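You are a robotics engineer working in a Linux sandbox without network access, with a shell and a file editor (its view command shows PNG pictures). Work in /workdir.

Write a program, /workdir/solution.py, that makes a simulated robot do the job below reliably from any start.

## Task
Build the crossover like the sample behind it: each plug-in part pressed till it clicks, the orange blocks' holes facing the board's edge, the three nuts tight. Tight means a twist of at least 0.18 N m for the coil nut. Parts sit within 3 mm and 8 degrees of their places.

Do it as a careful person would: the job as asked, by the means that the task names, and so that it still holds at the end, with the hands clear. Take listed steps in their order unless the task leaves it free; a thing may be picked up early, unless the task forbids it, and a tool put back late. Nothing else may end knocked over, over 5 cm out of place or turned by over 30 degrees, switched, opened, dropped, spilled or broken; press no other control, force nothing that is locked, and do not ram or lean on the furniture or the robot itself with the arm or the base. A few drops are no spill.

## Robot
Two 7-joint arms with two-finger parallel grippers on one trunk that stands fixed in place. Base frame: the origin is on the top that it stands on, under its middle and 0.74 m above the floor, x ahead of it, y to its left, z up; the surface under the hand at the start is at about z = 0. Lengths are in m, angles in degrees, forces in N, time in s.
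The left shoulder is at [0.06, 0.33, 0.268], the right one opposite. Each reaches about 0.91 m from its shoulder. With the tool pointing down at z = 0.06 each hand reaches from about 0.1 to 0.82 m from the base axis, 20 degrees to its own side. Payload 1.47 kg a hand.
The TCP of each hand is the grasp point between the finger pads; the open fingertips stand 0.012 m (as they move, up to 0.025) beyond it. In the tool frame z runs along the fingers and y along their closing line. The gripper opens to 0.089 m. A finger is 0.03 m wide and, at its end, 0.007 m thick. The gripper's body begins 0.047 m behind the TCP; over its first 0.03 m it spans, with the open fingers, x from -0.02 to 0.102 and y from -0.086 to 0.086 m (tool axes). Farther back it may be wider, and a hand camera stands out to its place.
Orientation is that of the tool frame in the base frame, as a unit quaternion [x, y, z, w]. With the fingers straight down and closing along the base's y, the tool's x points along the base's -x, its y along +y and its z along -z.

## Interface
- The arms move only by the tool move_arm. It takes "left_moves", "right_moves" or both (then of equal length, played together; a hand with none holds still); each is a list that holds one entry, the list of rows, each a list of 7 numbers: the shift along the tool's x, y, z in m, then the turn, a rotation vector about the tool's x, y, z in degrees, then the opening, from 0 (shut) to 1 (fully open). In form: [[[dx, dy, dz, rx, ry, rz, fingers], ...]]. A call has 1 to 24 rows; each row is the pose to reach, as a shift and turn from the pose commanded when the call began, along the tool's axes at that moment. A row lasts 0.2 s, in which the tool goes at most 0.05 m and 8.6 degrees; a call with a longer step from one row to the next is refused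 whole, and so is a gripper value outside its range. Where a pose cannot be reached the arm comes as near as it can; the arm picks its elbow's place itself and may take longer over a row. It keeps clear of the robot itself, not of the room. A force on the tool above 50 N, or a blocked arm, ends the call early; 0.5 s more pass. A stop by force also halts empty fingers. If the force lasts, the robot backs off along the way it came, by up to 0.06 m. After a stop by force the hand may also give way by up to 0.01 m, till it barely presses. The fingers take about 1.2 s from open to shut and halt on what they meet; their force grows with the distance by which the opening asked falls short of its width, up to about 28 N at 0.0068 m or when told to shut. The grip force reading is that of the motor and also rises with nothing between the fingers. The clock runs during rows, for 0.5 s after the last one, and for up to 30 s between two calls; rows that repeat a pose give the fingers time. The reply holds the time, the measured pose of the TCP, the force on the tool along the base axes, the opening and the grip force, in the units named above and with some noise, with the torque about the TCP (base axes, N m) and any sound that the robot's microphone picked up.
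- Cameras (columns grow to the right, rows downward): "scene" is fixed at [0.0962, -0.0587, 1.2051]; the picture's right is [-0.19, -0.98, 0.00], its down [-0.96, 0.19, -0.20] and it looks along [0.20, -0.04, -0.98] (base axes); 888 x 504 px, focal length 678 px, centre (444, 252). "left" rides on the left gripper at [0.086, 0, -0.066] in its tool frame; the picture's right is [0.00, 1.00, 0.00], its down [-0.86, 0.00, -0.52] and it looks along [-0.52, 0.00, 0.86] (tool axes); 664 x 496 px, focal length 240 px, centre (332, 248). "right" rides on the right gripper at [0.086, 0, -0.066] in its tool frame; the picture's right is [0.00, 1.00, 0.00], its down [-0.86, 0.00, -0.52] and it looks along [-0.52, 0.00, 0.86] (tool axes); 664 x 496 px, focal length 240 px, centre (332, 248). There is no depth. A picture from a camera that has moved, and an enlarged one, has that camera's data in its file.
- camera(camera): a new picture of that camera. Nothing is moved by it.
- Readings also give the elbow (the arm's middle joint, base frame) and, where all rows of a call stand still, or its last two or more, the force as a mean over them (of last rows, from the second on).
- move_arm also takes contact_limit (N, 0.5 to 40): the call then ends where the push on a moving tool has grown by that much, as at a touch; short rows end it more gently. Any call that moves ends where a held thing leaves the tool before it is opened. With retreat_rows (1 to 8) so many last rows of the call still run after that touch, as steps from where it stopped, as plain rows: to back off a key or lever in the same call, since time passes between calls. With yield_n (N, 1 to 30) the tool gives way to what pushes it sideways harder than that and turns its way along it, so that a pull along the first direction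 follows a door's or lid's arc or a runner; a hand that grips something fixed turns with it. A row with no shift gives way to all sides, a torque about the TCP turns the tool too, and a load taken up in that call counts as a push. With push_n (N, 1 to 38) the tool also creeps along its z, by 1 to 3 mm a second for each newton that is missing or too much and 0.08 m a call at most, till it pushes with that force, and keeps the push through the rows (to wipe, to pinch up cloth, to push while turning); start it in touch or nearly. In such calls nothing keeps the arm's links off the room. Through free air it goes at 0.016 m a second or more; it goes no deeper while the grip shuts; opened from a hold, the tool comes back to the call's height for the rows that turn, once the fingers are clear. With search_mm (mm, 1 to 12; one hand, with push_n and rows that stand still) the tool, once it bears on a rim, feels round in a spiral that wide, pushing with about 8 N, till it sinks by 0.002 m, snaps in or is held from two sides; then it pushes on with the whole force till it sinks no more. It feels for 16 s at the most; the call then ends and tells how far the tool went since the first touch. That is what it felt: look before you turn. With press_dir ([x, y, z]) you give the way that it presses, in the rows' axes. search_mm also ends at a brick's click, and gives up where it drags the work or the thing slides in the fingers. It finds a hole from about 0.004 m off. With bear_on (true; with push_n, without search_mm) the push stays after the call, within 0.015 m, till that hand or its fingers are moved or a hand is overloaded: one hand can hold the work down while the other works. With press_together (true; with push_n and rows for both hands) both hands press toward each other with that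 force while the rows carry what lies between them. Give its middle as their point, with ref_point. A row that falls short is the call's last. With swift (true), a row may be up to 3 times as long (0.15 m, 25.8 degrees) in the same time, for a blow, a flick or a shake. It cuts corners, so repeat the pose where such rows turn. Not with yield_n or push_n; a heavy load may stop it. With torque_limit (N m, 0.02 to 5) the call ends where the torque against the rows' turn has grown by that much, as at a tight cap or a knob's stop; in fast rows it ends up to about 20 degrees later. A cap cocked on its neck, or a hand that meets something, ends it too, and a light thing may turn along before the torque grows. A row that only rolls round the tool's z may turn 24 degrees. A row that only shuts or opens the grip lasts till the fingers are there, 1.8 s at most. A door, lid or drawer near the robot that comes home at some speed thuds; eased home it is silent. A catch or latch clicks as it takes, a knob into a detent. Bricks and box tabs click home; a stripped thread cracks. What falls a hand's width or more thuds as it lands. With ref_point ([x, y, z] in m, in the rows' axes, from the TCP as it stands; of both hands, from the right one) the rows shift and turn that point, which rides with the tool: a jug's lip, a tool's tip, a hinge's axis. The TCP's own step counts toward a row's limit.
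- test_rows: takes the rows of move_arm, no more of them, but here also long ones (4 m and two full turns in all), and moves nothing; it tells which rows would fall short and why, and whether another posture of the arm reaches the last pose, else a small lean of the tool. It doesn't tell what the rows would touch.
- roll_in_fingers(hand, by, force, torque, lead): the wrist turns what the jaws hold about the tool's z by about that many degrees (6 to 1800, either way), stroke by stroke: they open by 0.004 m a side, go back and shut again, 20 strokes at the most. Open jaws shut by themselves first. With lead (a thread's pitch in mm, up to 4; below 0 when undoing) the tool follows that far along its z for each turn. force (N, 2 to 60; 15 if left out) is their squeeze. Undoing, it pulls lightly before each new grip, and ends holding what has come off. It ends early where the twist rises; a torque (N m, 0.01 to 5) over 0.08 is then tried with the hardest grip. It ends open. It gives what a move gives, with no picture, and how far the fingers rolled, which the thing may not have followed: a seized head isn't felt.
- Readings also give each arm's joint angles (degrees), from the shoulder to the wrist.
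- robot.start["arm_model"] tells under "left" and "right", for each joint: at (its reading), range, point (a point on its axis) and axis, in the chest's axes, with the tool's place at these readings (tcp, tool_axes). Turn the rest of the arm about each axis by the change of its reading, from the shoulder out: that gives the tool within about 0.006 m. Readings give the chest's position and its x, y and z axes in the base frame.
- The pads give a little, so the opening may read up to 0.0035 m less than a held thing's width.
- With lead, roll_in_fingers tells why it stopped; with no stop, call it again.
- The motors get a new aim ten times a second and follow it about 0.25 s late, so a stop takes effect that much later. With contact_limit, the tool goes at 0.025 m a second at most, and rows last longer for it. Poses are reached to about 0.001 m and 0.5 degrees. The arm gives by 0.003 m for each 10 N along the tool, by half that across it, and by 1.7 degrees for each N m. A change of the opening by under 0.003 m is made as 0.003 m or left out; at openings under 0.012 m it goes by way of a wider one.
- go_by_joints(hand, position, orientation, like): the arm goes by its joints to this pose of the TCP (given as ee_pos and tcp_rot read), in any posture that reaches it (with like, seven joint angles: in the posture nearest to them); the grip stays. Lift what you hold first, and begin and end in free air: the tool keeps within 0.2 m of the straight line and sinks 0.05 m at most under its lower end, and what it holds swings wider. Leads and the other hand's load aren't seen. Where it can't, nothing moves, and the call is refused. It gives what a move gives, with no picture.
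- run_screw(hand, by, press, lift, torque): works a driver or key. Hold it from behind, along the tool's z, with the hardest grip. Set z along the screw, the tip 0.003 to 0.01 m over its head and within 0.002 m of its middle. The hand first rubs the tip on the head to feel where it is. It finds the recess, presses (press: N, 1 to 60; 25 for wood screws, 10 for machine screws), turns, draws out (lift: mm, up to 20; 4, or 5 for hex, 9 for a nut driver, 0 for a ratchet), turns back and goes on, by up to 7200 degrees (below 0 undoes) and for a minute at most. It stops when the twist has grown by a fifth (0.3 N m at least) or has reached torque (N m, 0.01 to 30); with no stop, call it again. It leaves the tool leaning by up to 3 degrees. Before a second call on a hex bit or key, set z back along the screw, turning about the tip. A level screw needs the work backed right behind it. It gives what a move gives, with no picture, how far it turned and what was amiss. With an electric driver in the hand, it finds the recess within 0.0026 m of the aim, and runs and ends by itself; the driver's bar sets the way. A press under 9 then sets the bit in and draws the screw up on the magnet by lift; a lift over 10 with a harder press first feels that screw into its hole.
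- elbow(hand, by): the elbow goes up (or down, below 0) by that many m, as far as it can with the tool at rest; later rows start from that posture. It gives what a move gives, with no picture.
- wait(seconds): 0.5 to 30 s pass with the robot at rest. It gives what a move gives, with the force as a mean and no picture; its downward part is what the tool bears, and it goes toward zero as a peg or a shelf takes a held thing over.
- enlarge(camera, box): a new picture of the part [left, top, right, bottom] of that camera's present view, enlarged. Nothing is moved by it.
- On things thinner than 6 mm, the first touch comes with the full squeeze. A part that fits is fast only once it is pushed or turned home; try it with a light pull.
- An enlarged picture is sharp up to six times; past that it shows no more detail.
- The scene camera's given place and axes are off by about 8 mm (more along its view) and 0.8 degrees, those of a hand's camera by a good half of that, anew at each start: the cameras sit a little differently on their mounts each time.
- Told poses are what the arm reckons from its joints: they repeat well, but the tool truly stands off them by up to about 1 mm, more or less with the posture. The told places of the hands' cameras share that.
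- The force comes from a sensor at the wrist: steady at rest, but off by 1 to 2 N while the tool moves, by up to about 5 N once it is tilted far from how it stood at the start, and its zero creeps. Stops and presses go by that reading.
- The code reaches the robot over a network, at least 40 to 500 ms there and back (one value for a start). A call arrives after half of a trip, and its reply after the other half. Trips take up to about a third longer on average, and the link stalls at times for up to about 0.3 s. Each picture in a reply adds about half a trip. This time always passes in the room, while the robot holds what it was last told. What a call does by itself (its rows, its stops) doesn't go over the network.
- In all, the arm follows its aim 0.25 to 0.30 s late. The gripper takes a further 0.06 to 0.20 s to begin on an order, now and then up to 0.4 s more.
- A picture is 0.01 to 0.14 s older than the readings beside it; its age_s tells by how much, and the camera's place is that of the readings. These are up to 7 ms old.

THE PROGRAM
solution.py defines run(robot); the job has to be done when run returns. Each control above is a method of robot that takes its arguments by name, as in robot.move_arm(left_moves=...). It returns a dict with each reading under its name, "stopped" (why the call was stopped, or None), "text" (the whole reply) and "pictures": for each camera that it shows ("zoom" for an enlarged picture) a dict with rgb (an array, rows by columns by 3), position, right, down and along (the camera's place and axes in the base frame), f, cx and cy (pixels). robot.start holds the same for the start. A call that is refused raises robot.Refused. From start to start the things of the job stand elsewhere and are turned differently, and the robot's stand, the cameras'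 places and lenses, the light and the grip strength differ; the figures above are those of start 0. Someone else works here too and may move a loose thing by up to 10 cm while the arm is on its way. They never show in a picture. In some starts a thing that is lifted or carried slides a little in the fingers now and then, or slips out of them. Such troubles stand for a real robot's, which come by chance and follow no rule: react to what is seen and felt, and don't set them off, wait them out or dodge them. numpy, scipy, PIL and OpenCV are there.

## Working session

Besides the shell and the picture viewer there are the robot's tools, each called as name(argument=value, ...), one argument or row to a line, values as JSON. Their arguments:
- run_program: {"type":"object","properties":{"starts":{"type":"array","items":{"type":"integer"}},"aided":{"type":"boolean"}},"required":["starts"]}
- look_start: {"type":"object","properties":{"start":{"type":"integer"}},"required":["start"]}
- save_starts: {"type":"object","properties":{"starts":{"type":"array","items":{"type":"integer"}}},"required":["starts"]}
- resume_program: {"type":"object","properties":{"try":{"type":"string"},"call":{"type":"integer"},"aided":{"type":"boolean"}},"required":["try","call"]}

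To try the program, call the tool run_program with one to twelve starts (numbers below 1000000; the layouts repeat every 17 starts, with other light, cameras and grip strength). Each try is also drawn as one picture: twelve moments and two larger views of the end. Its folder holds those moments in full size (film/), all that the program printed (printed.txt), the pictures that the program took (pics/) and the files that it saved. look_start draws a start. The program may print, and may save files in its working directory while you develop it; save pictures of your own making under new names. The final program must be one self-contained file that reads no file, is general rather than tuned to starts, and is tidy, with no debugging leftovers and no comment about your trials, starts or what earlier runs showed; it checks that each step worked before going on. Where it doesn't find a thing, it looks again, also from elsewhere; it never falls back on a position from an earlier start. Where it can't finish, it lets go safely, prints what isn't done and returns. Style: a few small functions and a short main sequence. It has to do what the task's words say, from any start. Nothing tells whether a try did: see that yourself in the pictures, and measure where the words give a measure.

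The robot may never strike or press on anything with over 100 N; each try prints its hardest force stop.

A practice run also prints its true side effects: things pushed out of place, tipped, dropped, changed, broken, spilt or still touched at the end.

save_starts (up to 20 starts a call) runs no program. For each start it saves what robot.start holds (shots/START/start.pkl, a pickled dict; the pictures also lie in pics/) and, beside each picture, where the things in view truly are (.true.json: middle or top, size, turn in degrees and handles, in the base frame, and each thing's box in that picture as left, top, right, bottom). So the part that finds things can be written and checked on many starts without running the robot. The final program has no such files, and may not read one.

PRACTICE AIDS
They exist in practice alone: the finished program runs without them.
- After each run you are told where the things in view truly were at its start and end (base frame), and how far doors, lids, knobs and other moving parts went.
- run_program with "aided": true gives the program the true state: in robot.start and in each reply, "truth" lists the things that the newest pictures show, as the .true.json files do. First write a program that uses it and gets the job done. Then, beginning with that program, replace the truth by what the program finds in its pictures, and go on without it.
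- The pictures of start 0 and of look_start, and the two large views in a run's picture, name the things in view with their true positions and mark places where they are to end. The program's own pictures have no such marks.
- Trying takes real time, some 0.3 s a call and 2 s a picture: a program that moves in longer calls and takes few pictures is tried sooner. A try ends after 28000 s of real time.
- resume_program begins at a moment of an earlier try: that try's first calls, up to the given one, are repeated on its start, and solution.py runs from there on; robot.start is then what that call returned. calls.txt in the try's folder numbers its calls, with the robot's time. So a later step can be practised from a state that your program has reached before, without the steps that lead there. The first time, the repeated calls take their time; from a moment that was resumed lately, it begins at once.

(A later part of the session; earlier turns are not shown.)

```bash
cd /workdir; cat src/e_cell.py src/f_plan.py
```

```text
# ---------------------------------------------------------------- the bench

COARSE = 4  # cells of a plan to one of the map of tall things
TALL = 290


class Cell:
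    """What is known of the bench, kept up to date from the hands' pictures."""

    def __init__(self, robot):
        self.robot, self.reading = robot, robot.start
        self.random = np.random.default_rng(0)
        self.arms = [Arm(self, name) for name in ("left", "right")]
        self.active = self.board = self.sample = self.sought = None
        self.taken = self.holding = None  # the part that is being moved, and the pick that has it
        self.clicked = self.board_lost = False
        self.doubts, self.fallen = [], []  # places that want another look, and kinds to look for on the board
        self.parts, self.seats, self.sample_sightings = [], [], []
        self.seen, self.floor = np.zeros((2, *PLAN_SHAPE), bool)[:, ::COARSE, ::COARSE]
        self.grid = np.dstack([*np.indices(self.seen.shape)[::-1] * PLAN_STEP * COARSE + PLAN_CORNER[:, None, None],
                               0 * self.seen])
        sideways = np.vstack([part for arm in self.arms for part in arm.balls(arm.joints, arm.opening)])[:, 1]
        self.walls = np.array([670, max(540, sideways.max() + 70), max(540, -sideways.min() + 70)])
        self.update_map()

    def call(self, control, **arguments):
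        reply = getattr(self.robot, control)(**arguments)
        if "clock" in reply:
            self.reading = reply
        self.clicked |= "heard: snap" in reply["text"]
        if (pick := self.holding) and ("left the tool" in reply["text"] or pick.arm.opening < 7):
            self.holding, self.fallen = None, [pick.kind] * 3
            self.doubts.append(pick.arm.tool[:2, 3])
            raise Trouble(f"the {pick.kind.name} slipped out")
        return reply

    def built(self):
        """The prisms of the sample and of the board with all that is on it."""
        prisms = []
        if self.sample is not None:
            prisms += [prism(self.sample @ shift(y=(front + 235) / 2), 330, 235 - front, top) for front, top in SAMPLE_STEPS]
        if self.board is not None:
            prisms.append(prism(self.board, *BOARD_SIZE, BOARD_TOP))
            prisms += [prism(self.board @ shift(x, y) @ turn("z", yaw), *kind.size[:2] + 6, BOARD_TOP + RIM_HEIGHT - 1)
                       for kind, x, y, yaw in SOCKETS]
            prisms += [prism(self.board @ shift(x, y), 6, 6, BOARD_TOP + kind.size[2] + STUD_OVER_COIL, 3)
                       for kind, x, y in STUDS]
            prisms += [seat.kind.obstacle(self.board @ seat.pose) for seat in self.seats if seat.filled]
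        return prisms

    def update_obstacles(self):
        back, left, right = self.walls + 1000
        walls = [prism(shift(*middle), 2000, 2000, 2000) for middle in ((back, 0), (400, left), (400, -right))]
        loose = [part.kind.obstacle(part.pose) for part in self.parts if part is not self.taken]
        self.prisms = np.array(FIXTURES + self.built() + walls + loose)

    def take(self, part):
        self.taken = part
        self.update_obstacles()

    def update_map(self):
        """Whatever is wide and has never shown as table is taken to be tall."""
        modelled = gap_to_prisms(self.grid, FIXTURES + self.built()[:4]) < 25
        ahead, step = self.grid[..., 0], PLAN_STEP * COARSE
        covered = ~self.floor & ~modelled & (self.seen & (ahead > 0) | (ahead > 450))
        tall = cv2.dilate(opened(covered, 70 / step), disc(54 / step)) & covered
        self.clearance = np.maximum(cv2.distanceTransform(1 - tall, cv2.DIST_L2, 5) * step - 10, 0)
        for x, y, _ in (part.pose[:3, 3] for part in self.parts):
            if self.mapped(self.clearance, np.array([x, y])) > 20:
                self.walls = np.maximum(self.walls, [x + 110, y + 200, 200 - y])
        self.update_obstacles()

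    def mapped(self, layer, points):
        column, row = np.moveaxis(np.rint(Plan.cells(points[..., :2]) / COARSE).astype(int), -1, 0)
        return layer[row.clip(0, layer.shape[0] - 1), column.clip(0, layer.shape[1] - 1)]

    def distance(self, points):
        """From each point to the nearest obstacle."""
        tall = np.hypot(self.mapped(self.clearance, points), np.maximum(points[..., 2] - TALL, 0))
        return np.minimum(gap_to_prisms(points, self.prisms), tall)

    def gap(self, balls):
        """The narrowest gap between a set of balls and the bench; the fingers may come close to the table."""
        return (np.minimum(self.distance(balls), balls[..., 2] + 3) - balls[..., 3]).min(-1)

    def picture(self, arm, point=None):
        """A picture with the arm at rest: the whole view, or what lies round a point, enlarged."""
        self.call("wait", seconds=0.5)
        if point is None:
            view = View(arm, self.call("camera", camera=arm.name)["pictures"][arm.name])
        else:
            lens = self.robot.start["pictures"][arm.name]
            x, y, depth = carry(inv(arm.tool @ CAMERA_MOUNT @ arm.mount), [point])[0]
            size = np.array(lens["rgb"].shape[1::-1])
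            half = size * min(70 * lens["f"] / depth / size[0], 0.45)
            middle = np.clip(np.array([x, y]) * lens["f"] / depth + [lens["cx"], lens["cy"]], half, size - half)
            box = np.r_[middle - half, middle + half].astype(int).tolist()
            view = View(arm, self.call("enlarge", camera=arm.name, box=box)["pictures"]["zoom"])
        arm.trim = arm.trim @ inv(arm.tool) @ view.told @ inv(CAMERA_MOUNT)
        return view

    def observe(self, arm):
        """Takes a picture and learns from it where the table is free, and where the sample and the parts are."""
        view = self.picture(arm)
        if arm.white is None:
            balance_white(view)
        plan = Plan(view)
        self.seen |= plan.seen[::COARSE, ::COARSE]
        self.floor |= large_patches(opened(plan.table, 5), 80 / PLAN_STEP)[::COARSE, ::COARSE]
        if len(self.sample_sightings) < 7 and (sighting := plan.link_slot()):
            self.sample_sightings.append(sighting)
            frames = np.array([frame for _, frame in self.sample_sightings])
            self.sample = levelled(np.median(frames, 0), 0)
        if self.sample is not None and self.board is not None:
            self.update_parts(plan)
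        self.update_map()
        return plan

    def update_parts(self, plan):
        eye = plan.view.eye
        for part in list(self.parts):
            footprint = plan.view.dropped(part.pose[:3, 3]) + 4 * COMPASS
            if norm(eye - part.pose[:3, 3]) < 1.3 * part.distance and plan.share(plan.table, footprint) > 0.95:
                self.parts.remove(part)
        for part in plan.parts(self.sought):
            sight = np.linspace(part.pose[:3, 3] * [1, 1, 0], eye, 40)
            on_a_base = any(norm(part.pose[:2, 3] - arm.shoulder[:2]) < 58 for arm in self.arms)
            if on_a_base or gap_to_prisms(sight, self.built()).min() == 0:
                continue
            known = min(self.parts, key=lambda known: apart(known.pose, part.pose), default=None)
            if known is None or apart(known.pose, part.pose) > 0.5 * min(known.kind.size[1], part.kind.size[1]) + 6:
                self.parts.append(part)
            elif part.distance < 1.1 * known.distance:
                known.kind, known.pose, known.distance = part.kind, part.kind.nearest(part.pose, known.pose), part.distance

    def look_at(self, point, distance, arms=None, yaws=range(0, 360, 45), tilts=(10, 25, -10, 40)):
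        """Brings a hand's camera to where it sees a point, looking along one of the yaws; gives that arm, or None."""
        for tilt in tilts:
            options = []
            for arm, yaw in product(arms or self.arms, yaws):
                camera = pointing(yaw, tilt) @ CAMERA_MOUNT
                tool = shift(*point - distance * camera[:3, 2] - camera[:3, 3]) @ pointing(yaw, tilt)
                sight = point - np.outer(np.linspace(0.2, 0.8, 9) * distance, camera[:3, 2])
                if gap_to_prisms(sight, FIXTURES + self.built()).min() > 10 and (found := arm.posture_for(tool, 60, 10)):
                    if twist(found[1]) < EASY_TWIST and gap_between(np.c_[sight, np.full(9, 10)], arm.balls(found[1], 60)[0]) > 0:
                        options.append((found[0] + 50 * (arm is not self.active), arm, found[1]))
            for _, arm, joints in sorted(options, key=lambda option: option[0])[:2]:
                try:
                    arm.go(joints)
                    return arm
                except Trouble:
                    continue
        return None

    def fit_board(self, view, reaches):
        """The board's pose as one picture has it, or None if the board is not where it was."""
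        likeness, shown = view.likeness("green"), view.unhidden()
        for seat in self.seats:
            if seat.filled:
                outline = view.pixels(carry(self.board @ seat.pose, seat.kind.corners))
                cv2.fillConvexPoly(shown, cv2.convexHull(np.int32(outline)), 0)
        pose, score = fit_edges(view, np.where(shown, likeness, np.nan), board_outline, self.board, ANY_WAY, reaches)
        if score < 0.35 or abs(pose[2, 3] - BOARD_TOP) > 4 or pose[2, 2] < 0.999:
            return None
        self.board = levelled(pose, BOARD_TOP)
        self.update_obstacles()
        return pose


def find_the_board(cell, arms=None):
    """Looks over the bench till the board shows."""
    for x, y in product((270, 200, 340), (0, 180, -180)):
        if arm := cell.look_at(np.array([x, y, 0.0]), 430, arms, tilts=(25, 10)):
            if (pose := find_board(cell.observe(arm))) is not None:
                cell.board = levelled(pose, BOARD_TOP)
                return cell.update_map()
    raise Trouble("the board is nowhere to be seen")


def calibrate_on_board(cell, arm):
    """Shows the board to a hand's camera from four sides."""
    for _ in range(3):
        find_the_board(cell, [arm])
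        sightings = []
        for yaw in (0, 90, 180, 270):
            if cell.look_at(cell.board[:3, 3], 230, [arm], (yaw - 20, yaw, yaw + 20), (10, 25, 0, 40)):
                plan = cell.observe(arm)
                if (pose := find_board(plan)) is not None:
                    sightings.append((plan.view, pose))
        if len(sightings) >= 3 and (board := calibrate(arm, sightings)) is not None:
            cell.board = board
            return cell.update_map()
    raise Trouble("could not calibrate a camera")


def sweep(cell, points, distance, arms=None):
    for x, y in points:
        if arm := cell.look_at(np.array([x, y, 0.0]), distance, arms, tilts=(15, 0, -15, 30)):
            cell.observe(arm)


def survey(cell):
    """Calibrates both cameras, reads the sample and maps the bench."""
    for arm in cell.arms:
        arm.slide(shift(z=max(350 - arm.tool[2, 3], 0)) @ arm.tool, FULL_OPENING)
    for arm, side in zip(cell.arms, (1, -1)):
        calibrate_on_board(cell, arm)
        for x, y in product((500, 440), cell.board[1, 3] + side * np.array([0, 150, -150])):
            if len(cell.sample_sightings) < 3:
                sweep(cell, [(x, y)], 380, [arm])
        sweep(cell, [(150, side * 150), (170, side * 520), (470, side * 520), (430, cell.board[1, 3] + side * 220)], 380, [arm])
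    slots = [slot for slot, _ in cell.sample_sightings]
    if not slots:
        raise Trouble("could not read the sample")
    cell.seats = make_seats(max(slots, key=slots.count))


def inspect(cell, part):
    """Looks at a part from nearby, from more sides if need be, till it is clear how it lies."""
    kind, totals, tried = part.kind, [], []
    for _ in range(4):
        diagonal = bearing(*np.array(kind.obstacle(part.pose))[[3, 2]]) + 45
        arm = None
        for distance, yaws in product((200, 290), (np.arange(0, 360, 90), np.arange(22.5, 360, 45))):
            fresh = [yaw for yaw in diagonal + yaws if all(np.cos(np.radians(yaw - old)) < 0.8 for old in tried)]
            arm = arm or cell.look_at(part.pose[:3, 3], distance, None, fresh, (0, -15, 15, 35))
        if arm is None:
            break
        tried.append(bearing(*-arm.tool[[1, 0], 0]))
        plan = cell.observe(arm)
        if part not in cell.parts or part.kind is not kind:
            raise Trouble(f"the {kind.name} is no longer there")
        poses = likely_poses(plan, cell.picture(arm, part.pose[:3, 3]), part)
        if poses:
            floor = min((total for total, _ in totals), default=0)
            totals = sorted(((evidence + max((total for total, old in totals if kind.same_way(old, pose)), default=floor), pose)
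                             for evidence, pose in poses), key=lambda entry: -entry[0])
            best, part.pose = totals[0][0], kind.nearest(totals[0][1], part.pose)
            if all(best - total > 0.75 for total, pose in totals if not kind.same_way(pose, part.pose)):
                break
    if not totals:
        cell.parts.remove(part)
        raise Trouble(f"found no {kind.name} where one seemed to be")
    part.distance = norm(plan.view.eye - part.pose[:3, 3])
    cell.parts = [other for other in cell.parts if other is part or apart(other.pose, part.pose) > kind.size[1] / 2 + 5]


def find_fallen(cell, kind):
    """The outline, seen from straight above, of a part that lies loose on the board or leans on it; or None."""
    spot = cell.board[:3, 3] + np.r_[cell.random.uniform(-40, 40, 2), 0]
    for distance in (300, 200):
        if (arm := cell.look_at(spot, distance, tilts=(30, 15, 45, 0))) is None:
            return None
        plan = cell.observe(arm)
        for known in cell.parts + [Part(seat.kind, cell.board @ seat.pose) for seat in cell.seats if seat.filled]:
            plan.hide(carry(known.pose, known.kind.corners + 1.5 * np.sign(known.kind.corners)))
        for coil_kind, x, y in STUDS * (kind.colour in ("orange", "yellow")):
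            heights = (0, coil_kind.size[2] + STUD_OVER_COIL)
            plan.hide(carry(cell.board @ shift(x, y), list(product((-4, 4), (-4, 4), heights))))
        outlines = [plan.view.dropped(np.c_[hull, 0 * hull[:, 0]], BOARD_TOP + kind.size[1] / 2)
                    for hull in plan.blobs(kind.colour, 12, 100, thinnest=1 if HUES[kind.colour][1] else 7)]
        outlines = [outline for outline in outlines
                    if gap_to_prisms(np.c_[outline, 0 * outline[:, 0]], [prism(cell.board, *BOARD_SIZE, 0)]).min() < 5]
        if not outlines:
            return None
        outline = max(outlines, key=lambda outline: cv2.contourArea(np.float32(outline)))
        spot = np.r_[cv2.minAreaRect(np.float32(outline))[0], BOARD_TOP]
    return outline
# ---------------------------------------------------------------- planning how to move a part

HOVER, DRAG = 65, 65
BENCH_MIDDLE = np.array([350, 0])
FLIP_TILT = 60  # a part taken with this tilt stands a quarter turn higher once the hand leans 30 degrees back


@dataclass(eq=False)
class Pick:
    """A way to take hold of a part."""
    arm: Arm
    kind: Kind
    hold: np.ndarray  # the tool's pose in the part's frame
    width: float
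    opening: float
    joints: np.ndarray  # hovering above it
    strain: float
    flip: bool


@dataclass(eq=False)
class Transfer:
    """A pick and where it takes the part: to a seat, or to another place on the table."""
    pick: Pick
    target: np.ndarray  # the part's pose at the end
    joints: np.ndarray  # hovering above that
    seat: Seat = None


def grip_height(kind):
    """How far above a part's foot the fingertips must stay when it is seated."""
    return 4.5 if kind in COILS or kind is NUT else RIM_HEIGHT + 2.5


def grasp(kind, pose, yaw, tilt, height, style):
    """The tool's pose for a grasp with the fingers' lowest corner at a height, and the width between them."""
    tool, lean = pointing(yaw, tilt), turn("z", yaw)[:3, 0]
    width = 2 * kind.extent(tool[:3, 1] @ pose[:3, :3])
    cos, sin = np.cos(np.radians(tilt)), np.sin(np.radians(tilt))
    beyond = {"middle": 12 * sin,
              "flip": min(12 * sin, kind.extent(-lean @ pose[:3, :3]) - FINGER_HALF_WIDTH * cos),
              "near edge": min(12 * sin, 4 - kind.extent(lean @ pose[:3, :3]) + FINGER_HALF_WIDTH * cos)}[style]
    tips = [*pose[:2, 3], height + FINGER_HALF_WIDTH * abs(sin)] - beyond * lean
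    return shift(*tips) @ tool @ shift(z=-fingertips(width)), width


def picks(cell, kind, pose, tilts, height, style="middle", wanted=lambda arm, hold, width: True):
    """The free grasps of a part, easiest first for each tilt."""
    round_top = kind.rims and abs(pose[2, 2]) > 0.9
    yaws = bearing(*pose[[1, 0], np.argmin(abs(pose[2, :3]))]) + np.arange(0, 360, 30 if round_top else 90)
    if style == "flip":
        yaws = [yaw for yaw in yaws if kind.flips_needed(turn("y", -90) @ turn("z", -yaw) @ pose) < kind.flips_needed(pose)]
    for tilt in tilts:
        found = []
        for arm, yaw in product(cell.arms, yaws):
            tool, width = grasp(kind, pose, yaw, tilt, height, style)
            hold = inv(pose) @ tool
            if cell.gap(carry_balls(tool, hand_balls(width))) < 0 or not wanted(arm, hold, width):
                continue
            for spare in (16, 8):
                if free := arm.posture_for(tool, width + spare, 1.5, HOVER):
                    strain = free[0] + 50 * (arm is not cell.active) + 5 * (16 - spare)
                    found.append(Pick(arm, kind, hold, width, width + spare, free[1], strain, style == "flip"))
                    break
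        yield from sorted(found, key=lambda pick: pick.strain)


def open_spots(cell, start, goal):
    """Free places on the table, those on the way from start to goal first."""
    spots = np.array([(x, y, 0.0) for x in range(140, 520, 20) for y in range(-600, 600, 20)])
    room = cell.distance(spots) * cell.mapped(cell.seen, spots)
    cost = norm(spots - goal, axis=1) + 0.6 * norm(spots - start, axis=1) - 4 * np.minimum(room, 90)
    cost += sum(4 * np.maximum(300 - norm(spots[:, :2] - arm.shoulder[:2], axis=1), 0) for arm in cell.arms)
    cost[room < 48] = np.inf
    while np.isfinite(cost.min()):
        spot = spots[cost.argmin()]
        cost[norm(spots - spot, axis=1) < 90] = np.inf
        yield spot


def stagings(cell, pick, pose, goal):
    """Transfers that set a held part down on the table."""
    tool = pose @ pick.hold
    yaw = bearing(-tool[0, 1], tool[1, 1])
    turned = turn("y", -90 * pick.flip) @ turn("z", -yaw) @ shift(*-pose[:3, 3]) @ pose
    for spot in islice(open_spots(cell, pose[:3, 3], goal[:3, 3]), 10):
        found = []
        for spin in turn("z", yaw + np.arange(0, 360, 45)):
            target = pick.kind.resting(*spot[:2], spin @ turned)
            if free := pick.arm.posture_for(shift(z=2) @ target @ pick.hold, pick.opening, 2.5, HOVER):
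                found.append((free[0], Transfer(pick, target, free[1])))
        yield from (transfer for _, transfer in sorted(found, key=lambda entry: entry[0])[:4])


def drags(cell, part):
    """(arm, joints aloft, tool, pull) for ways to set the shut fingers' edge on a part and draw it into the open."""
    foot, height = part.pose[:3, 3] * [1, 1, 0], part.pose[2, 3] + part.kind.extent(part.pose[2, :3])
    room = cell.distance(foot + COMPASS_TURNS[:, None, :3, 0] * np.linspace(DRAG / 2, DRAG + 15, 4)[:, None])
    inward = (BENCH_MIDDLE - foot[:2]) / norm(BENCH_MIDDLE - foot[:2])
    merit = np.minimum(room, 45).sum(1) + 60 * COMPASS @ inward + cell.random.normal(0, 5, len(COMPASS))
    ways = [COMPASS_TURNS[i] for i in np.argsort(-merit) if room[i].min() > 18][:6]
    freest = max(carry(part.pose, part.kind.corners) * [1, 1, 0], key=cell.distance) - foot
    for most_twist, share, way in product((EASY_TWIST, np.inf), (-0.4, 0, 0.3, 0.55, 0.7), ways):
        pull, arms = DRAG * way[:3, 0], sorted(cell.arms, key=lambda arm: norm(arm.shoulder - foot))
        for lean, aside, arm, yaw in product((46, 30), (0, 20, -20), arms, (90, -90)):
            edge = shift(*foot + share * freest) @ shift(z=height) @ way @ turn("z", aside) @ turn("y", lean)
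            tool = edge @ shift(x=-FINGER_THICKNESS) @ pointing(yaw, 0) @ shift(z=-fingertips(0))
            path = np.array([shift(*gone * pull - [0, 0, 2]) @ tool for gone in np.linspace(0, 1, 7)])
            near = cell.gap(carry_balls(path, hand_balls(0))).min() > 2.5 and arm.posture_for(tool, 0, 2.5)
            far = near and arm.posture_for(path[-1], 0, 2.5, HOVER)
            if far and twist(far[1]) < most_twist and abs(far[1] - near[1])[3:].max() < 50:
                yield arm, far[1], tool, pull


def rescues(cell, kind, outline):
    """(stand-in part, transfer) for ways to lift a fallen part, of which only the outline is known, off the board."""
    (x, y), _, angle = cv2.minAreaRect(np.float32(outline))
    for heights in ((2, BOARD_TOP + 2, BOARD_TOP + RIM_HEIGHT + 1), (24, 34, 44)):
        for spin, height in product((0, 25, -25, 45), heights):
            pose = shift(x, y, height + 6) @ turn("z", angle + spin)
            box = Kind(kind.name, kind.colour, (*np.ptp(outline @ pose[:2, :2], axis=0), 12), HALF_TURN)
            for pick in picks(cell, box, pose, (0, 25, -25), height):
                yield from ((Part(box, pose, np.inf), transfer) for transfer in stagings(cell, pick, pose, pose))


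class Planner:
    """Searches for chains of transfers that bring a kind of part to a seat, with the arm twisted so far at most."""

    def __init__(self, cell, seat, most_twist):
        self.cell, self.seat, self.kind, self.most_twist = cell, seat, seat.kind, most_twist
        self.goal, self.known = cell.board @ seat.pose, {}

    def easy(self, moves):
        return (move for move in moves if twist(move.joints) < self.most_twist)

    def at_seat(self, arm, hold, width):
        """(strain, joints, the part's pose) for the easiest way to have a part, so held, in the seat; or None."""
        ways = []
        for target in self.goal @ self.kind.alike:
            tool = target @ hold
            key = (arm, *np.rint(12 * tool[:3, :3]).ravel())
                self.known[key] = tool[2, 2] < 0 and arm.posture_for(tool, width + 7, 1, HOVER, any_wrist=True)
            if self.known[key] and twist(self.known[key][1]) < self.most_twist:
                ways.append((*self.known[key], target))
        return min(ways, key=lambda way: way[0], default=None)

    def fittings(self, pose):
        """Transfers that take an upright part to the seat, easiest first; a nut needs the hand straight above it."""
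        for tilts in [(0,)] + [(25, -25)] * (self.kind is not NUT):
            grasps = self.easy(picks(self.cell, self.kind, pose, tilts, grip_height(self.kind), wanted=self.at_seat))
            ways = [(pick, *self.at_seat(pick.arm, pick.hold, pick.width)) for pick in grasps]
            for pick, _, joints, target in sorted(ways, key=lambda way: way[0].strain + way[1]):
                yield Transfer(pick, target, joints, self.seat)

    def transfers(self, pose, stops):
        """The first transfers of chains with so many stops on the table, one for each pick."""
        if stops == 0:
            yield from self.fittings(pose)
            return
        flips = self.kind.flips_needed(pose)
        styles = [([FLIP_TILT], 1.5, "flip", None)] * (flips > 0)
        if stops > flips:
            styles += [((0, 20, -20, 40, -30, 60), 2, "middle", 4), ((45, 60), 1.5, "near edge", 2)]
        for *style, most in styles:
            for pick in islice(self.easy(picks(self.cell, self.kind, pose, *style)), most):
                places = islice(self.easy(stagings(self.cell, pick, pose, self.goal)), 16 if stops == 1 else 8)
                yield from islice((each for each in places if next(self.transfers(each.target, stops - 1), None)), 1)


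def next_transfer(cell, part, seat):
    """The best next move for a part, or a less good one for each time that it went wrong; or None."""
    flips = part.kind.flips_needed(part.pose)
    planners = [Planner(cell, seat, most_twist) for most_twist in (EASY_TWIST, np.inf)]
    searches = (planner.transfers(part.pose, flips + extra) for planner in planners for extra in (0, 1))
    options = list(islice(chain.from_iterable(searches), 1 + part.tries))
    return options[part.tries % len(options)] if options else None
```

```bash
cd /workdir; cat src/g_job.py; cat dev/hooks.py
```

```text
# ---------------------------------------------------------------- handling a part

NUT_TORQUE = 0.24
PATIENCE = 3  # the tries after which a seat waits for the next stage of the job


def lift(arm, opening):
    """Straight up, till the fingers are above all that stands on the table."""
    arm.slide(shift(z=max(HOVER + 30 - arm.tool[2, 3], 40)) @ arm.tool, opening)


def let_go(arm, opening):
    arm.cell.holding = None
    arm.grip(opening)
    lift(arm, opening)


def measure_held(cell, pick, held, loose_way):
    """The pose of a held part in the tool's frame. One picture tells its place only across one more direction."""
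    tool = pick.arm.tool
    view = cell.picture(pick.arm, (tool @ held)[:3, 3])
    freedoms = np.array([[*tool[:3, 1], 0, 0, 0], [*loose_way, 0, 0, 0], ANY_WAY[5]])
    pose, score = fit_part(view, pick.kind, pick.arm.tool @ held, (5, 2.5, 1.2), freedoms)
    return inv(pick.arm.tool) @ pose if score > 0.3 else held


def hover(arm, opening, joints):
    arm.other.park()
    arm.grip(opening)
    arm.go(joints)


def seize(cell, pick, pose, leeway):
    """Lowers the open fingers round a part and shuts them."""
    arm, tool = pick.arm, pose @ pick.hold
    arm.slide(tool, pick.opening, contact_limit=6)
    if arm.tool[2, 3] > tool[2, 3] + 3:
        lift(arm, pick.opening)
        raise Trouble(f"the fingers met something on their way to the {pick.kind.name}")
    arm.grip(0)
    if not max(pick.width - leeway, 9) < arm.opening < pick.width + leeway:
        let_go(arm, pick.opening)
        raise Trouble(f"the fingers did not get the {pick.kind.name}")
    cell.holding = pick


def pick_up(cell, part, pick):
    """Takes hold of a part, once a last look has shown that it is still there."""
    hover(pick.arm, pick.opening, pick.joints)
    pose, score = fit_part(cell.picture(pick.arm, part.pose[:3, 3]), part.kind, part.pose, (4, 2, 1.2))
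    if score < 0.4 or apart(pose, part.pose) > 5:
        raise Trouble(f"the {part.kind.name} has moved")
    part.pose = pose
    seize(cell, pick, pose, 3.8)
    cell.parts.remove(part)


def set_down(cell, part, transfer):
    """Lowers a held part onto the table and leaves it there."""
    pick, arm = transfer.pick, transfer.pick.arm
    arm.go(transfer.joints)
    arm.slide(shift(z=1) @ transfer.target @ pick.hold, 0, contact_limit=5)
    part.pose = transfer.target
    cell.parts.append(part)
    let_go(arm, pick.opening)


def drag_clear(cell, part):
    """Draws a part that cannot be gripped where it lies into the open, pressing lightly on its top."""
    for arm, joints, tool, pull in islice(drags(cell, part), 1):
        hover(arm, 0, joints)
        for _ in range(3):
            if not arm.slide(shift(z=4) @ tool, 0, step=8, contact_limit=6)["stopped"]:
                break
        arm.rows([np.zeros(6)] * 6, 0, push_n=10, press_dir=(-tool[2, :3]).tolist())
        if abs(arm.tool[2, 3] - tool[2, 3]) < 5:
            arm.slide(shift(*pull) @ arm.tool, 0, step=4)
        lift(arm, 0)
        cell.doubts.append(part.pose[:2, 3] + pull[:2] / 2)
        cell.parts.remove(part)


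def rescue(cell, kind, outline):
    """Moves a part that has fallen onto the board back onto the table."""
    for part, transfer in islice(rescues(cell, kind, outline), 1):
        hover(transfer.pick.arm, transfer.pick.opening, transfer.pick.joints)
        seize(cell, transfer.pick, part.pose, 25)
        lift(transfer.pick.arm, 0)
        set_down(cell, part, transfer)
        cell.doubts.append(part.pose[:2, 3])


def locate_seat(cell, arm, on_board, reaches):
    """The pose of a seat, from a picture of the board round it."""
    board = cell.fit_board(cell.picture(arm), reaches)
    if board is None:
        cell.board_lost = True
        raise Trouble("the board has moved")
    return levelled(board @ on_board, (board @ on_board)[2, 3])


def enter(cell, transfer, held):
    """Lowers a held part into its socket or onto its stud till it bears; gives its pose in the tool and its seat's."""
    arm, seat = transfer.pick.arm, transfer.seat
    on_board = inv(cell.board) @ transfer.target
    arm.go(transfer.joints)
    target = locate_seat(cell, arm, on_board, (8, 4, 2, 1.2))
    held = measure_held(cell, transfer.pick, held, (0, 0, 1))
    arm.slide(shift(z=seat.entry + 6) @ target @ inv(held), 0, contact_limit=8)
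    target = locate_seat(cell, arm, on_board, (2.5, 1.2))
    arm.slide(shift(z=seat.entry + 3) @ target @ inv(held), 0)
    step, deep_enough = (5, 8) if seat.kind in COILS else (2, seat.entry - 2.3)
    for search in (4, 6, None):
        arm.slide(shift(z=-3) @ target @ inv(held), 0, step=step, contact_limit=8)
        if cell.clicked or (arm.tool @ held)[2, 3] < target[2, 3] + deep_enough:
            return held, target
        if search:
            arm.rows([np.zeros(6)] * 3, 0, push_n=8, search_mm=search, press_dir=(-arm.tool[2, :3]).tolist())
            target[:2, 3] = (arm.tool @ held)[:2, 3]
    lift(arm, 0)
    raise Trouble(f"the {seat.kind.name} does not go into its place")


def press(cell, arm, forces):
    """Pushes down ever harder till it clicks."""
    for force in forces:
        if not cell.clicked:
            arm.slide(shift(z=-6 - force / 3) @ arm.tool, 0, step=1.2, contact_limit=force)


def press_from_above(cell, pick, target):
    """Lets go of a part in its socket and presses on its top; takes hold of it again if that brings no click."""
    arm, opening, gripping = pick.arm, pick.width + 7, pick.arm.tool
    let_go(arm, opening)
    if not cell.clicked:
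        tips = target[:3, 3] + [0, 0, pick.kind.size[2] / 2 + FINGER_HALF_WIDTH]
        arm.grip(0)
        arm.slide(shift(*tips - gripping[:3, 3]) @ gripping @ shift(z=-fingertips(0)), 0, contact_limit=8)
        arm.slide(shift(z=-FINGER_HALF_WIDTH) @ arm.tool, 0, step=2, contact_limit=8)
        press(cell, arm, (25, 35))
        lift(arm, 0)
    if not cell.clicked:
        arm.grip(opening)
        arm.slide(gripping, opening, contact_limit=8)
        arm.grip(0)
        cell.holding = pick


def click_home(cell, part, pick, target):
    """Presses a plug-in part till it clicks, or else takes it out again."""
    press(cell, pick.arm, (22, 25 if part.kind is LINK else 31))
    if not cell.clicked and part.kind is not LINK:
        press_from_above(cell, pick, target)
    if not cell.clicked:
        lift(pick.arm, 0)
        if part.kind is LINK:  # its foot looks like its other edges: try the next one
            part.pose, pick.hold = part.pose @ turn("y", 90), turn("y", -90) @ pick.hold
        raise Trouble(f"the {part.kind.name} does not click")


def free_roll(arm):
    """How far the wrist is free to roll back and ahead."""
    rolls, reach = np.arange(0, 161, 10), []
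    for way in (-1, 1):
        joints = arm.joints + np.outer(way * rolls, np.eye(7)[6])
        links, hand = arm.balls(joints, 40)
        free = (arm.cell.gap(hand[:, -len(BODY_BALLS):]) > 6) & (abs(joints[:, 6]) < 160)
        free &= gap_between(hand, links[:, :-WRIST_BALLS]) > 25
        reach.append(rolls[np.r_[free[1:], False].argmin()])
    return reach


def tighten(cell, arm, held):
    """Runs a nut down its stud, stroke by stroke, till the twist rises; tells whether it went all the way."""
    opening, turned = NUT.size[0] + 9, 0
    cell.holding = None
    arm.grip(opening)
    arm.slide(arm.tool @ shift(x=held[0, 3]), opening)
    while turned < 2 * NUT_TURNS * 360:
        back, ahead = free_roll(arm)
        back = min(back, 150 - ahead)
        if back > 0:
            arm.rows([np.eye(6)[5] * roll for roll in np.linspace(0, -back, back // 23 + 2)[1:]], opening)
        stroke = int(max(back + ahead, 10))
        text = cell.call("roll_in_fingers", hand=arm.name, by=stroke, torque=NUT_TORQUE, lead=THREAD_PITCH)["text"]
        turned += stroke
        if "on nothing" in text:
            cell.fallen = [NUT] * 3
            raise Trouble("the coil nut fell off its stud")
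        if "rose to the torque" in text:
            return turned > 0.7 * NUT_TURNS * 360
    return False


def fit(cell, part, transfer):
    """Puts a held part into its seat and makes it fast."""
    pick, arm, seat = transfer.pick, transfer.pick.arm, transfer.seat
    held = inv(pick.hold)
    if arm.tool[2, 0] > -0.2:  # a low camera cannot tell how far off the part stands
        held = measure_held(cell, pick, held, np.cross(arm.tool[:3, 1], [0, 0, 1]))
    lift(arm, 0)
    held, target = enter(cell, transfer, held)
    if seat.kind not in (*COILS, NUT):
        click_home(cell, part, pick, target)
    seat.done = seat.kind is not NUT or tighten(cell, arm, held)
    seat.filled = True
    let_go(arm, max(pick.width + 7, arm.opening))


# ---------------------------------------------------------------- the job

def find_part(cell, kind):
    """The handiest loose part of a kind; looks over the bench again if none is known."""
    spots = np.array(list(product((110, 320, 520), range(-690, 691, 230)))) + cell.random.uniform(-50, 50, (21, 2))
    for spot in sorted(spots, key=lambda spot: norm(spot - cell.active.tool[:2, 3]) * cell.random.uniform(1, 2)):
        if parts := [part for part in cell.parts if part.kind is kind]:
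            cell.sought = None
            return min(parts, key=lambda part: (part.tries, apart(part.pose, cell.active.tool)))
        cell.sought = kind
        sweep(cell, [spot], 300)
    cell.fallen = [kind] * 2
    raise Trouble(f"found no {kind.name}")


def advance(cell, seat):
    """Moves a part one step towards a seat: turns it upright, hands it on by way of the table, or fits it."""
    part, cell.clicked = find_part(cell, seat.kind), False
    try:
        inspect(cell, part)
        cell.take(part)
        transfer = next_transfer(cell, part, seat) if part.tries < 4 else None
        if transfer is None:
            if seat.tries >= PATIENCE:
                drag_clear(cell, part)
            seat.tries = max(seat.tries, PATIENCE - 1)  # first clear away what lies around it
            raise Trouble(f"found no way to bring the {seat.kind.name} to its place")
        pick_up(cell, part, transfer.pick)
        if transfer.seat:
            fit(cell, part, transfer)
        else:
            lift(transfer.pick.arm, 0)
            set_down(cell, part, transfer)
        part.tries = 0
    except Trouble:
        part.tries += 1
        seat.filled = seat.done = cell.clicked  # a part that slips out over its socket may snap in
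        if pick := cell.holding:
            set_down(cell, part, Transfer(pick, part.pose, pick.joints))
        raise
    finally:
        cell.take(None)


def free_hands(cell):
    """Lets go of what a hand still holds, on whatever lies below it."""
    if pick := cell.holding:
        cell.holding = None
        pick.arm.slide(shift(z=-pick.arm.tool[2, 3]) @ pick.arm.tool, 0, contact_limit=4)
        cell.doubts.append(pick.arm.tool[:2, 3])
        let_go(pick.arm, pick.opening)
    for arm in cell.arms:
        if arm.tool[2, 3] < HOVER + 20:
            lift(arm, arm.opening)


def look_again(cell):
    """Clears up what went wrong since the last step."""
    if cell.board_lost:
        find_the_board(cell)
        cell.board_lost = False
    while cell.doubts or cell.fallen:
        if cell.doubts:
            sweep(cell, [cell.doubts.pop()], 300)
        elif (outline := find_fallen(cell, kind := cell.fallen.pop())) is not None:
            rescue(cell, kind, outline)
        else:
            cell.fallen.clear()


def urgency(cell, seat):
    stage = 2 if seat.kind is NUT else seat.kind in COILS
    nearest = min((apart(part.pose, cell.active.tool) for part in cell.parts if part.kind is seat.kind), default=2000)
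    return stage + min(seat.tries // PATIENCE, 2), seat.tries, nearest


def assemble(cell):
    for _ in range(120):
        seats = [seat for seat in cell.seats if not seat.filled and seat.tries < 16 and (not seat.needs or seat.needs.done)]
        if not seats:
            return
        seat = min(seats, key=lambda seat: urgency(cell, seat))
        try:
            look_again(cell)
            advance(cell, seat)
        except Trouble:
            seat.tries += 1
            free_hands(cell)


def run(robot):
    cell = Cell(robot)
    try:
        survey(cell)
        assemble(cell)
        for arm in cell.arms:
            arm.park()
    except (Trouble, robot.Refused) as trouble:
        print(f"Stopped: {trouble}")
        free_hands(cell)
    for seat in cell.seats:
        if not seat.done:
            print(f"Not done: the {seat.kind.name}")


# ================= dev hooks
import time as _time, pickle as _pickle, traceback as _tb, sys as _sys
np.set_printoptions(precision=1, suppress=True, linewidth=200)
_LOG = open('log.txt', 'a'); _T0 = _time.time(); _S = dict(n=0, clock=0, truth=[], cell=None, hand='left', pics=[])
def log(*a): print(f"[{_S['n']} {_S['clock']:.0f}s {_time.time()-_T0:.0f}r]", *a, file=_LOG, flush=True)
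def _call(self, control, **k):
    _S['cell'] = self
    try: r = _oldcall(self, control, **k)
    except Trouble:
        _S['n'] += 1; log('SLIP', control, [(a.tool[:3, 3].round(), a.opening) for a in self.arms if a is self.active], self.reading['stopped']); raise
    except Exception as e:
        log('REFUSED', control, str(e)[:150], {a: np.round(b, 2).tolist() for a, b in k.items() if a in ('like', 'position')}); raise
    _S['n'] += 1; _S['clock'] = r.get('clock', _S['clock'])
    if r.get('truth'): _S['truth'] = r['truth']
    extra = [l[:170] for l in r['text'].split('\n') if l and not l.startswith(('left_', 'right_', 'chest', 'clock', 'stops so far')) and 'joints allow' not in l] if control not in ('camera', 'enlarge') else []
    h = k.get('hand') or ('left' if 'left_moves' in k else 'right' if 'right_moves' in k else None)
    if control == 'go_by_joints':
        dev = np.array(r[h + '_joint angles']) - k['like']
        if abs(dev).max() > 25: extra.append(f'DEVIATES {np.round(k["like"])} {dev.round()}')
    if 'push_n' in k and not extra: extra=['pushn']
    if extra and h: log('   .', control, h, k.get('contact_limit', k.get('by', 'SEARCH' if 'search_mm' in k else '')), np.array(r[h + '_ee_pos']) * 1e3, 'F', r[h + '_contact_force'], 'w%.1f' % (1e3 * r[h + '_grip_width']), 'j7 %.0f' % r[h + '_joint angles'][6], [e.replace('the force on the tool changed by as much as was asked; the commanded pose now lies on the row\'s line, as far along as the tool got', 'touch') for e in extra])
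    return r
_oldcall = Cell.call; Cell.call = _call
_oldinit = Trouble.__init__
def _tinit(self, *a): _oldinit(self, *a); log('TROUBLE', *a)
Trouble.__init__ = _tinit
def _true(p):
    T = [t for t in _S['truth'] if norm(np.array(t['centre']) * 1e3 - p) < 25 and 'board' not in t['name']]
    return [(t['name'][:9], np.array(t['centre']) * 1e3 - p, t['yaw'], t['tilt']) for t in T]
def _desc(pose): return f"{pose[:3,3]} x{bearing(pose[1,0],pose[0,0]):.1f} top{np.round(pose[:3,2],1)}"
def _wrap(name, after=None, before=None):
    f = globals()[name]
    def g(*a, **k):
        if before: before(*a, **k)
        t = _time.process_time(); r = f(*a, **k); _S['dt'] = _time.process_time() - t
        if after: after(r, *a, **k)
        return r
    globals()[name] = g
_wrap('calibrate', lambda r, arm, s: log('calibrate', arm.name, len(s), six_of(arm.mount), None if r is None else _desc(r)))
def _dump(c, name):
    _pickle.dump(dict(floor=c.floor, seen=c.seen, sample=c.sample, board=c.board, walls=c.walls, parts=[(p.kind.name, p.pose, p.distance, p.tries) for p in c.parts], seats=[(s.filled, s.done, s.tries) for s in c.seats],
        slot=[s for s, _ in c.sample_sightings], arms=[(a.mount, a.white) for a in c.arms], reading={k: v for k, v in c.reading.items() if k != 'pictures'}, active=c.active.name, model=c.robot.start['arm_model'],
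        lens={k: dict(v, rgb=v['rgb'][:, :, :0]) for k, v in c.robot.start['pictures'].items()}), open(name, 'wb'))
_wrap('survey', lambda r, c: log('survey', len(c.parts), ' '.join(sorted(f"{p.kind.name[:3]}({p.pose[0, 3]:.0f},{p.pose[1, 3]:.0f})" for p in c.parts)), [s[0] for s, _ in c.sample_sightings], 'walls', c.walls))
_wrap('advance', None, lambda c, s: (_dump(c, f"s{_S['n']:04d}.pkl"), log('== fill', s.kind.name, s.pose[:2, 3], 'try', s.tries)))
_wrap('inspect', lambda r, c, p: log('inspected', _desc(p.pose), 'flips', p.kind.flips_needed(p.pose), _true(p.pose[:3, 3])))
_wrap('likely_poses', lambda r, *a: log('  likely', np.round(sorted([e for e, p in r])[::-1][:4], 1)))
_ont = next_transfer
def _nt(c, p, seat):
    t0 = _time.process_time(); r = _ont(c, p, seat)
    if r is None: log('plan none %.1fs' % (_time.process_time() - t0)); return r
    t = p.pose @ r.pick.hold
    log('plan %.1fs' % (_time.process_time() - t0), r.pick.arm.name, 'FIT' if r.seat else 'FLIP' if r.pick.flip else 'SHIFT', 'tilt %.0f' % np.degrees(np.arccos(min(1, -t[2, 2]))), 'w %.0f/%.0f' % (r.pick.width, r.pick.opening), 'to', r.target[:2, 3], 'q', r.pick.joints.round(), r.joints.round()); return r
next_transfer = _nt
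def _mh(r, c, pick, held, way): log('  held', r[:3,3], 'd', r[:3,3] - held[:3,3], 'yaw %.1f' % six_of(inv(held) @ r)[5], 'score %.2f' % _S['score'], 'w %.1f' % pick.arm.opening, _true((pick.arm.tool @ r)[:3, 3]))
_wrap('measure_held', _mh)
_wrap('fit_edges', lambda r, *a: _S.update(score=r[1]))
_wrap('locate_seat', lambda r, *a: log('  seat', _desc(r), 'score %.2f' % _S['score']))
_wrap('enter', lambda r, c, t, h: log('  entered', (t.pick.arm.tool @ r[0])[:3, 3] - r[1][:3, 3]))
_wrap('drag_clear', lambda r, c, p: log('  DRAGGED', p.pose[:3, 3], c.doubts))
_wrap('find_fallen', lambda r, c, k: log('  FALLEN', k.name, r if r is None else np.round(np.hstack(cv2.minAreaRect(np.float32(r))), 1), [(np.array(t['centre']) * 1e3, t['yaw'], t['tilt']) for t in _S['truth'] if r is not None and norm(np.array(t['centre'][:2]) * 1e3 - r.mean(0)) < 20]))
_wrap('rescue', lambda r, c, k, o: log('  RESCUED', c.doubts))
_wrap('tighten', lambda r, *a: log('  tightened', r))
_wrap('fit', lambda r, c, p, t: log('  FITTED', t.seat.kind.name, t.seat.done))
def _draw(view, pts, name, crop=None):
    a = np.ascontiguousarray(np.uint8(255 * (view.raw[..., ::-1] / 255) ** .7))
    for p in view.pixels(pts):
        if abs(p).max() < 5000: cv2.circle(a, tuple(np.int32(p * 16)), 12, (0, 0, 255), -1, cv2.LINE_AA, 4)
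    cv2.imwrite(f"o{_S['n']:04d}_{name}.jpg", a)
def _fp(r, view, kind, pose, reaches=None, *a):
    if reaches: 
        _draw(view, carry(r[0], part_outline(kind)((inv(r[0]) @ view.pose)[:3, 3])[:, 0]), 'held' if a else 'hover')
        _pickle.dump((view.raw, view.focal, view.centre, view.told, view.arm.mount, view.arm.white, view.arm.tool, view.arm.opening, kind.name, pose, r), open(f"d{_S['n']:04d}.pkl", 'wb'))
_wrap('fit_part', _fp)
_ofb = Cell.fit_board
def _fb(self, view, reaches):
    r = _ofb(self, view, reaches); p = self.board if r is None else r
    _draw(view, carry(p, board_outline((inv(p) @ view.pose)[:3, 3])[:, 0]), 'board'); return r
Cell.fit_board = _fb
_run = run
def run(robot):
    try: _run(robot)
    except BaseException:
        log(_tb.format_exc()); print(_tb.format_exc()[-300:])
    c = _S['cell']; log('END', [(s.kind.name, s.filled, s.tries) for s in c.seats if not s.done])
```

```bash
cd /workdir; ls runs/033_start51 | grep -v '^[sdo][0-9]' ; ls runs/033_start51/film; python -c "
from PIL import Image; import glob
for f in glob.glob('runs/033_start51/film/*')[:2]+glob.glob('runs/033_start51/*.png'): print(f, Image.open(f).size)"; cat dev/tile.py; cat dev/sum.py
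```

```text
calls.txt
film
film.png
log.txt
pics
printed.txt
solution.py
00_0s.png
01_48s.png
02_129s.png
03_206s.png
04_395s.png
05_614s.png
06_838s.png
07_1034s.png
08_1415s.png
09_1746s.png
10_2268s.png
11_2457s.png
runs/033_start51/film/05_614s.png (640, 400)
runs/033_start51/film/03_206s.png (640, 400)
runs/033_start51/film.png (1280, 1000)
import sys,cv2,numpy as np
# usage: tile.py out cols scale files...
out,cols,scale=sys.argv[1],int(sys.argv[2]),float(sys.argv[3])
ims=[]
for f in sys.argv[4:]:
    a=cv2.imread(f); a=cv2.resize(a,(int(664*scale),int(496*scale)) if a.shape[1]!=888 else (int(664*scale),int(664*scale*504/888)),interpolation=cv2.INTER_AREA)
    b=np.zeros((int(496*scale),int(664*scale),3),np.uint8); b[:a.shape[0],:a.shape[1]]=a
    cv2.putText(b,f.split('/')[-1][:-4],(3,14),0,0.45,(0,255,255),1); ims.append(b)
while len(ims)%cols: ims.append(ims[0]*0)
cv2.imwrite(out,np.vstack([np.hstack(ims[i:i+cols]) for i in range(0,len(ims),cols)]))
import sys,re,glob
for f in sorted(glob.glob(f'/workdir/runs/{sys.argv[1]}*/log.txt')):
    L=open(f).read().split('\n');cnt=lambda k:sum(k in l for l in L)
    print('#',f[14:-8],'plans',cnt(' plan '),'fitted',cnt('FITTED'),'search',cnt('SEARCH'),'refused',cnt('REFUSED'),'real',re.findall(r'(\d+)r\]',''.join(L))[-1]);name='';last=None;rep=0
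    for l in L:
        o=None
        if '== fill' in l: name=l.split('fill ')[1].split(' [')[0][:10]
        elif 'TROUBLE' in l: o=f"{name}: {l.split('TROUBLE')[1].strip()[:60]}"
        elif 'SLIP' in l: o=name+' '+re.sub(r'array|\s+','',l.split('SLIP')[1])[:50]
        elif 'END' in l or 'DEVIATES' in l or 'thud' in l or 'crack' in l or ('FITTED' in l and 'False' in l) or 'above 50' in l or 'Error' in l or 'out of reach' in l or 'blocked' in l: o=name+' '+l.split('] ',1)[-1][:210]
        if o and o==last: rep+=1;continue
        if o:
            if rep: print('      x',rep);rep=0
            print('  ',l.split()[0],o);last=o
```

```bash
cd /workdir; grep -n "survey" runs/033_start*/log.txt | sed -E 's/survey ([0-9]+) .*\) \[/survey \1 [/' | cut -c1-200
```

```text
runs/033_start44/log.txt:3:[72 125s 143r] survey 20 [42, 42, 42, 42, 42, 42, 42] walls [684.6 663.5 638.7]
runs/033_start51/log.txt:3:[71 123s 145r] survey 16 [42, 42, 42, 42, 42, 42, 42] walls [670.  540.  791.1]
runs/033_start52/log.txt:3:[64 111s 136r] survey 19 [42, 42, 42, 42, 42, 42] walls [670.  540.  718.8]
runs/033_start66/log.txt:3:[70 123s 133r] survey 19 [42, 42, 42, 42, 42, 42] walls [673.  740.5 541. ]
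runs/033_start68/log.txt:3:[68 124s 125r] survey 16 [42, 42, 42, 42, 42, 42, 42] walls [670.  540.  786.5]
runs/033_start80/log.txt:3:[79 148s 165r] survey 16 [42, 42, 42, 42, 42, 42, 42] walls [726.9 618.3 650.8]
runs/033_start81/log.txt:3:[68 123s 136r] survey 17 [42, 42, 42, 42, 42] walls [670.  540.  874.4]
runs/033_start82/log.txt:3:[70 123s 140r] survey 16 [42, 42, 42, 42] walls [670.  564.6 834. ]
runs/033_start83/log.txt:3:[67 134s 147r] survey 16 [42, 42, 42, 42, 42, 42] walls [677.5 674.2 540.5]
runs/033_start84/log.txt:3:[96 160s 177r] survey 16 [42, 42, 42] walls [670.  592.  652.4]
runs/033_start97/log.txt:4:[72 134s 154r] survey 21 [42, 42, 42, 42, 42] walls [726.7 608.6 655. ]
runs/033_start99/log.txt:4:[70 111s 133r] survey 19 [42, 42, 42, 42] walls [670.  563.7 718.4]
```

```bash
cd /workdir; python - <<'E'
import cv2,glob,numpy as np
fs=sorted(glob.glob('runs/033_start*/film/11_*'))
ims=[cv2.imread(f) for f in fs]
for a,f in zip(ims,fs): cv2.putText(a,f.split('/')[1],(3,14),0,0.5,(0,255,255),1)
cv2.imwrite('/tmp/t1.png',np.vstack([np.hstack(ims[i:i+3]) for i in range(0,12,3)]))
E
```

```text
(no output)
```

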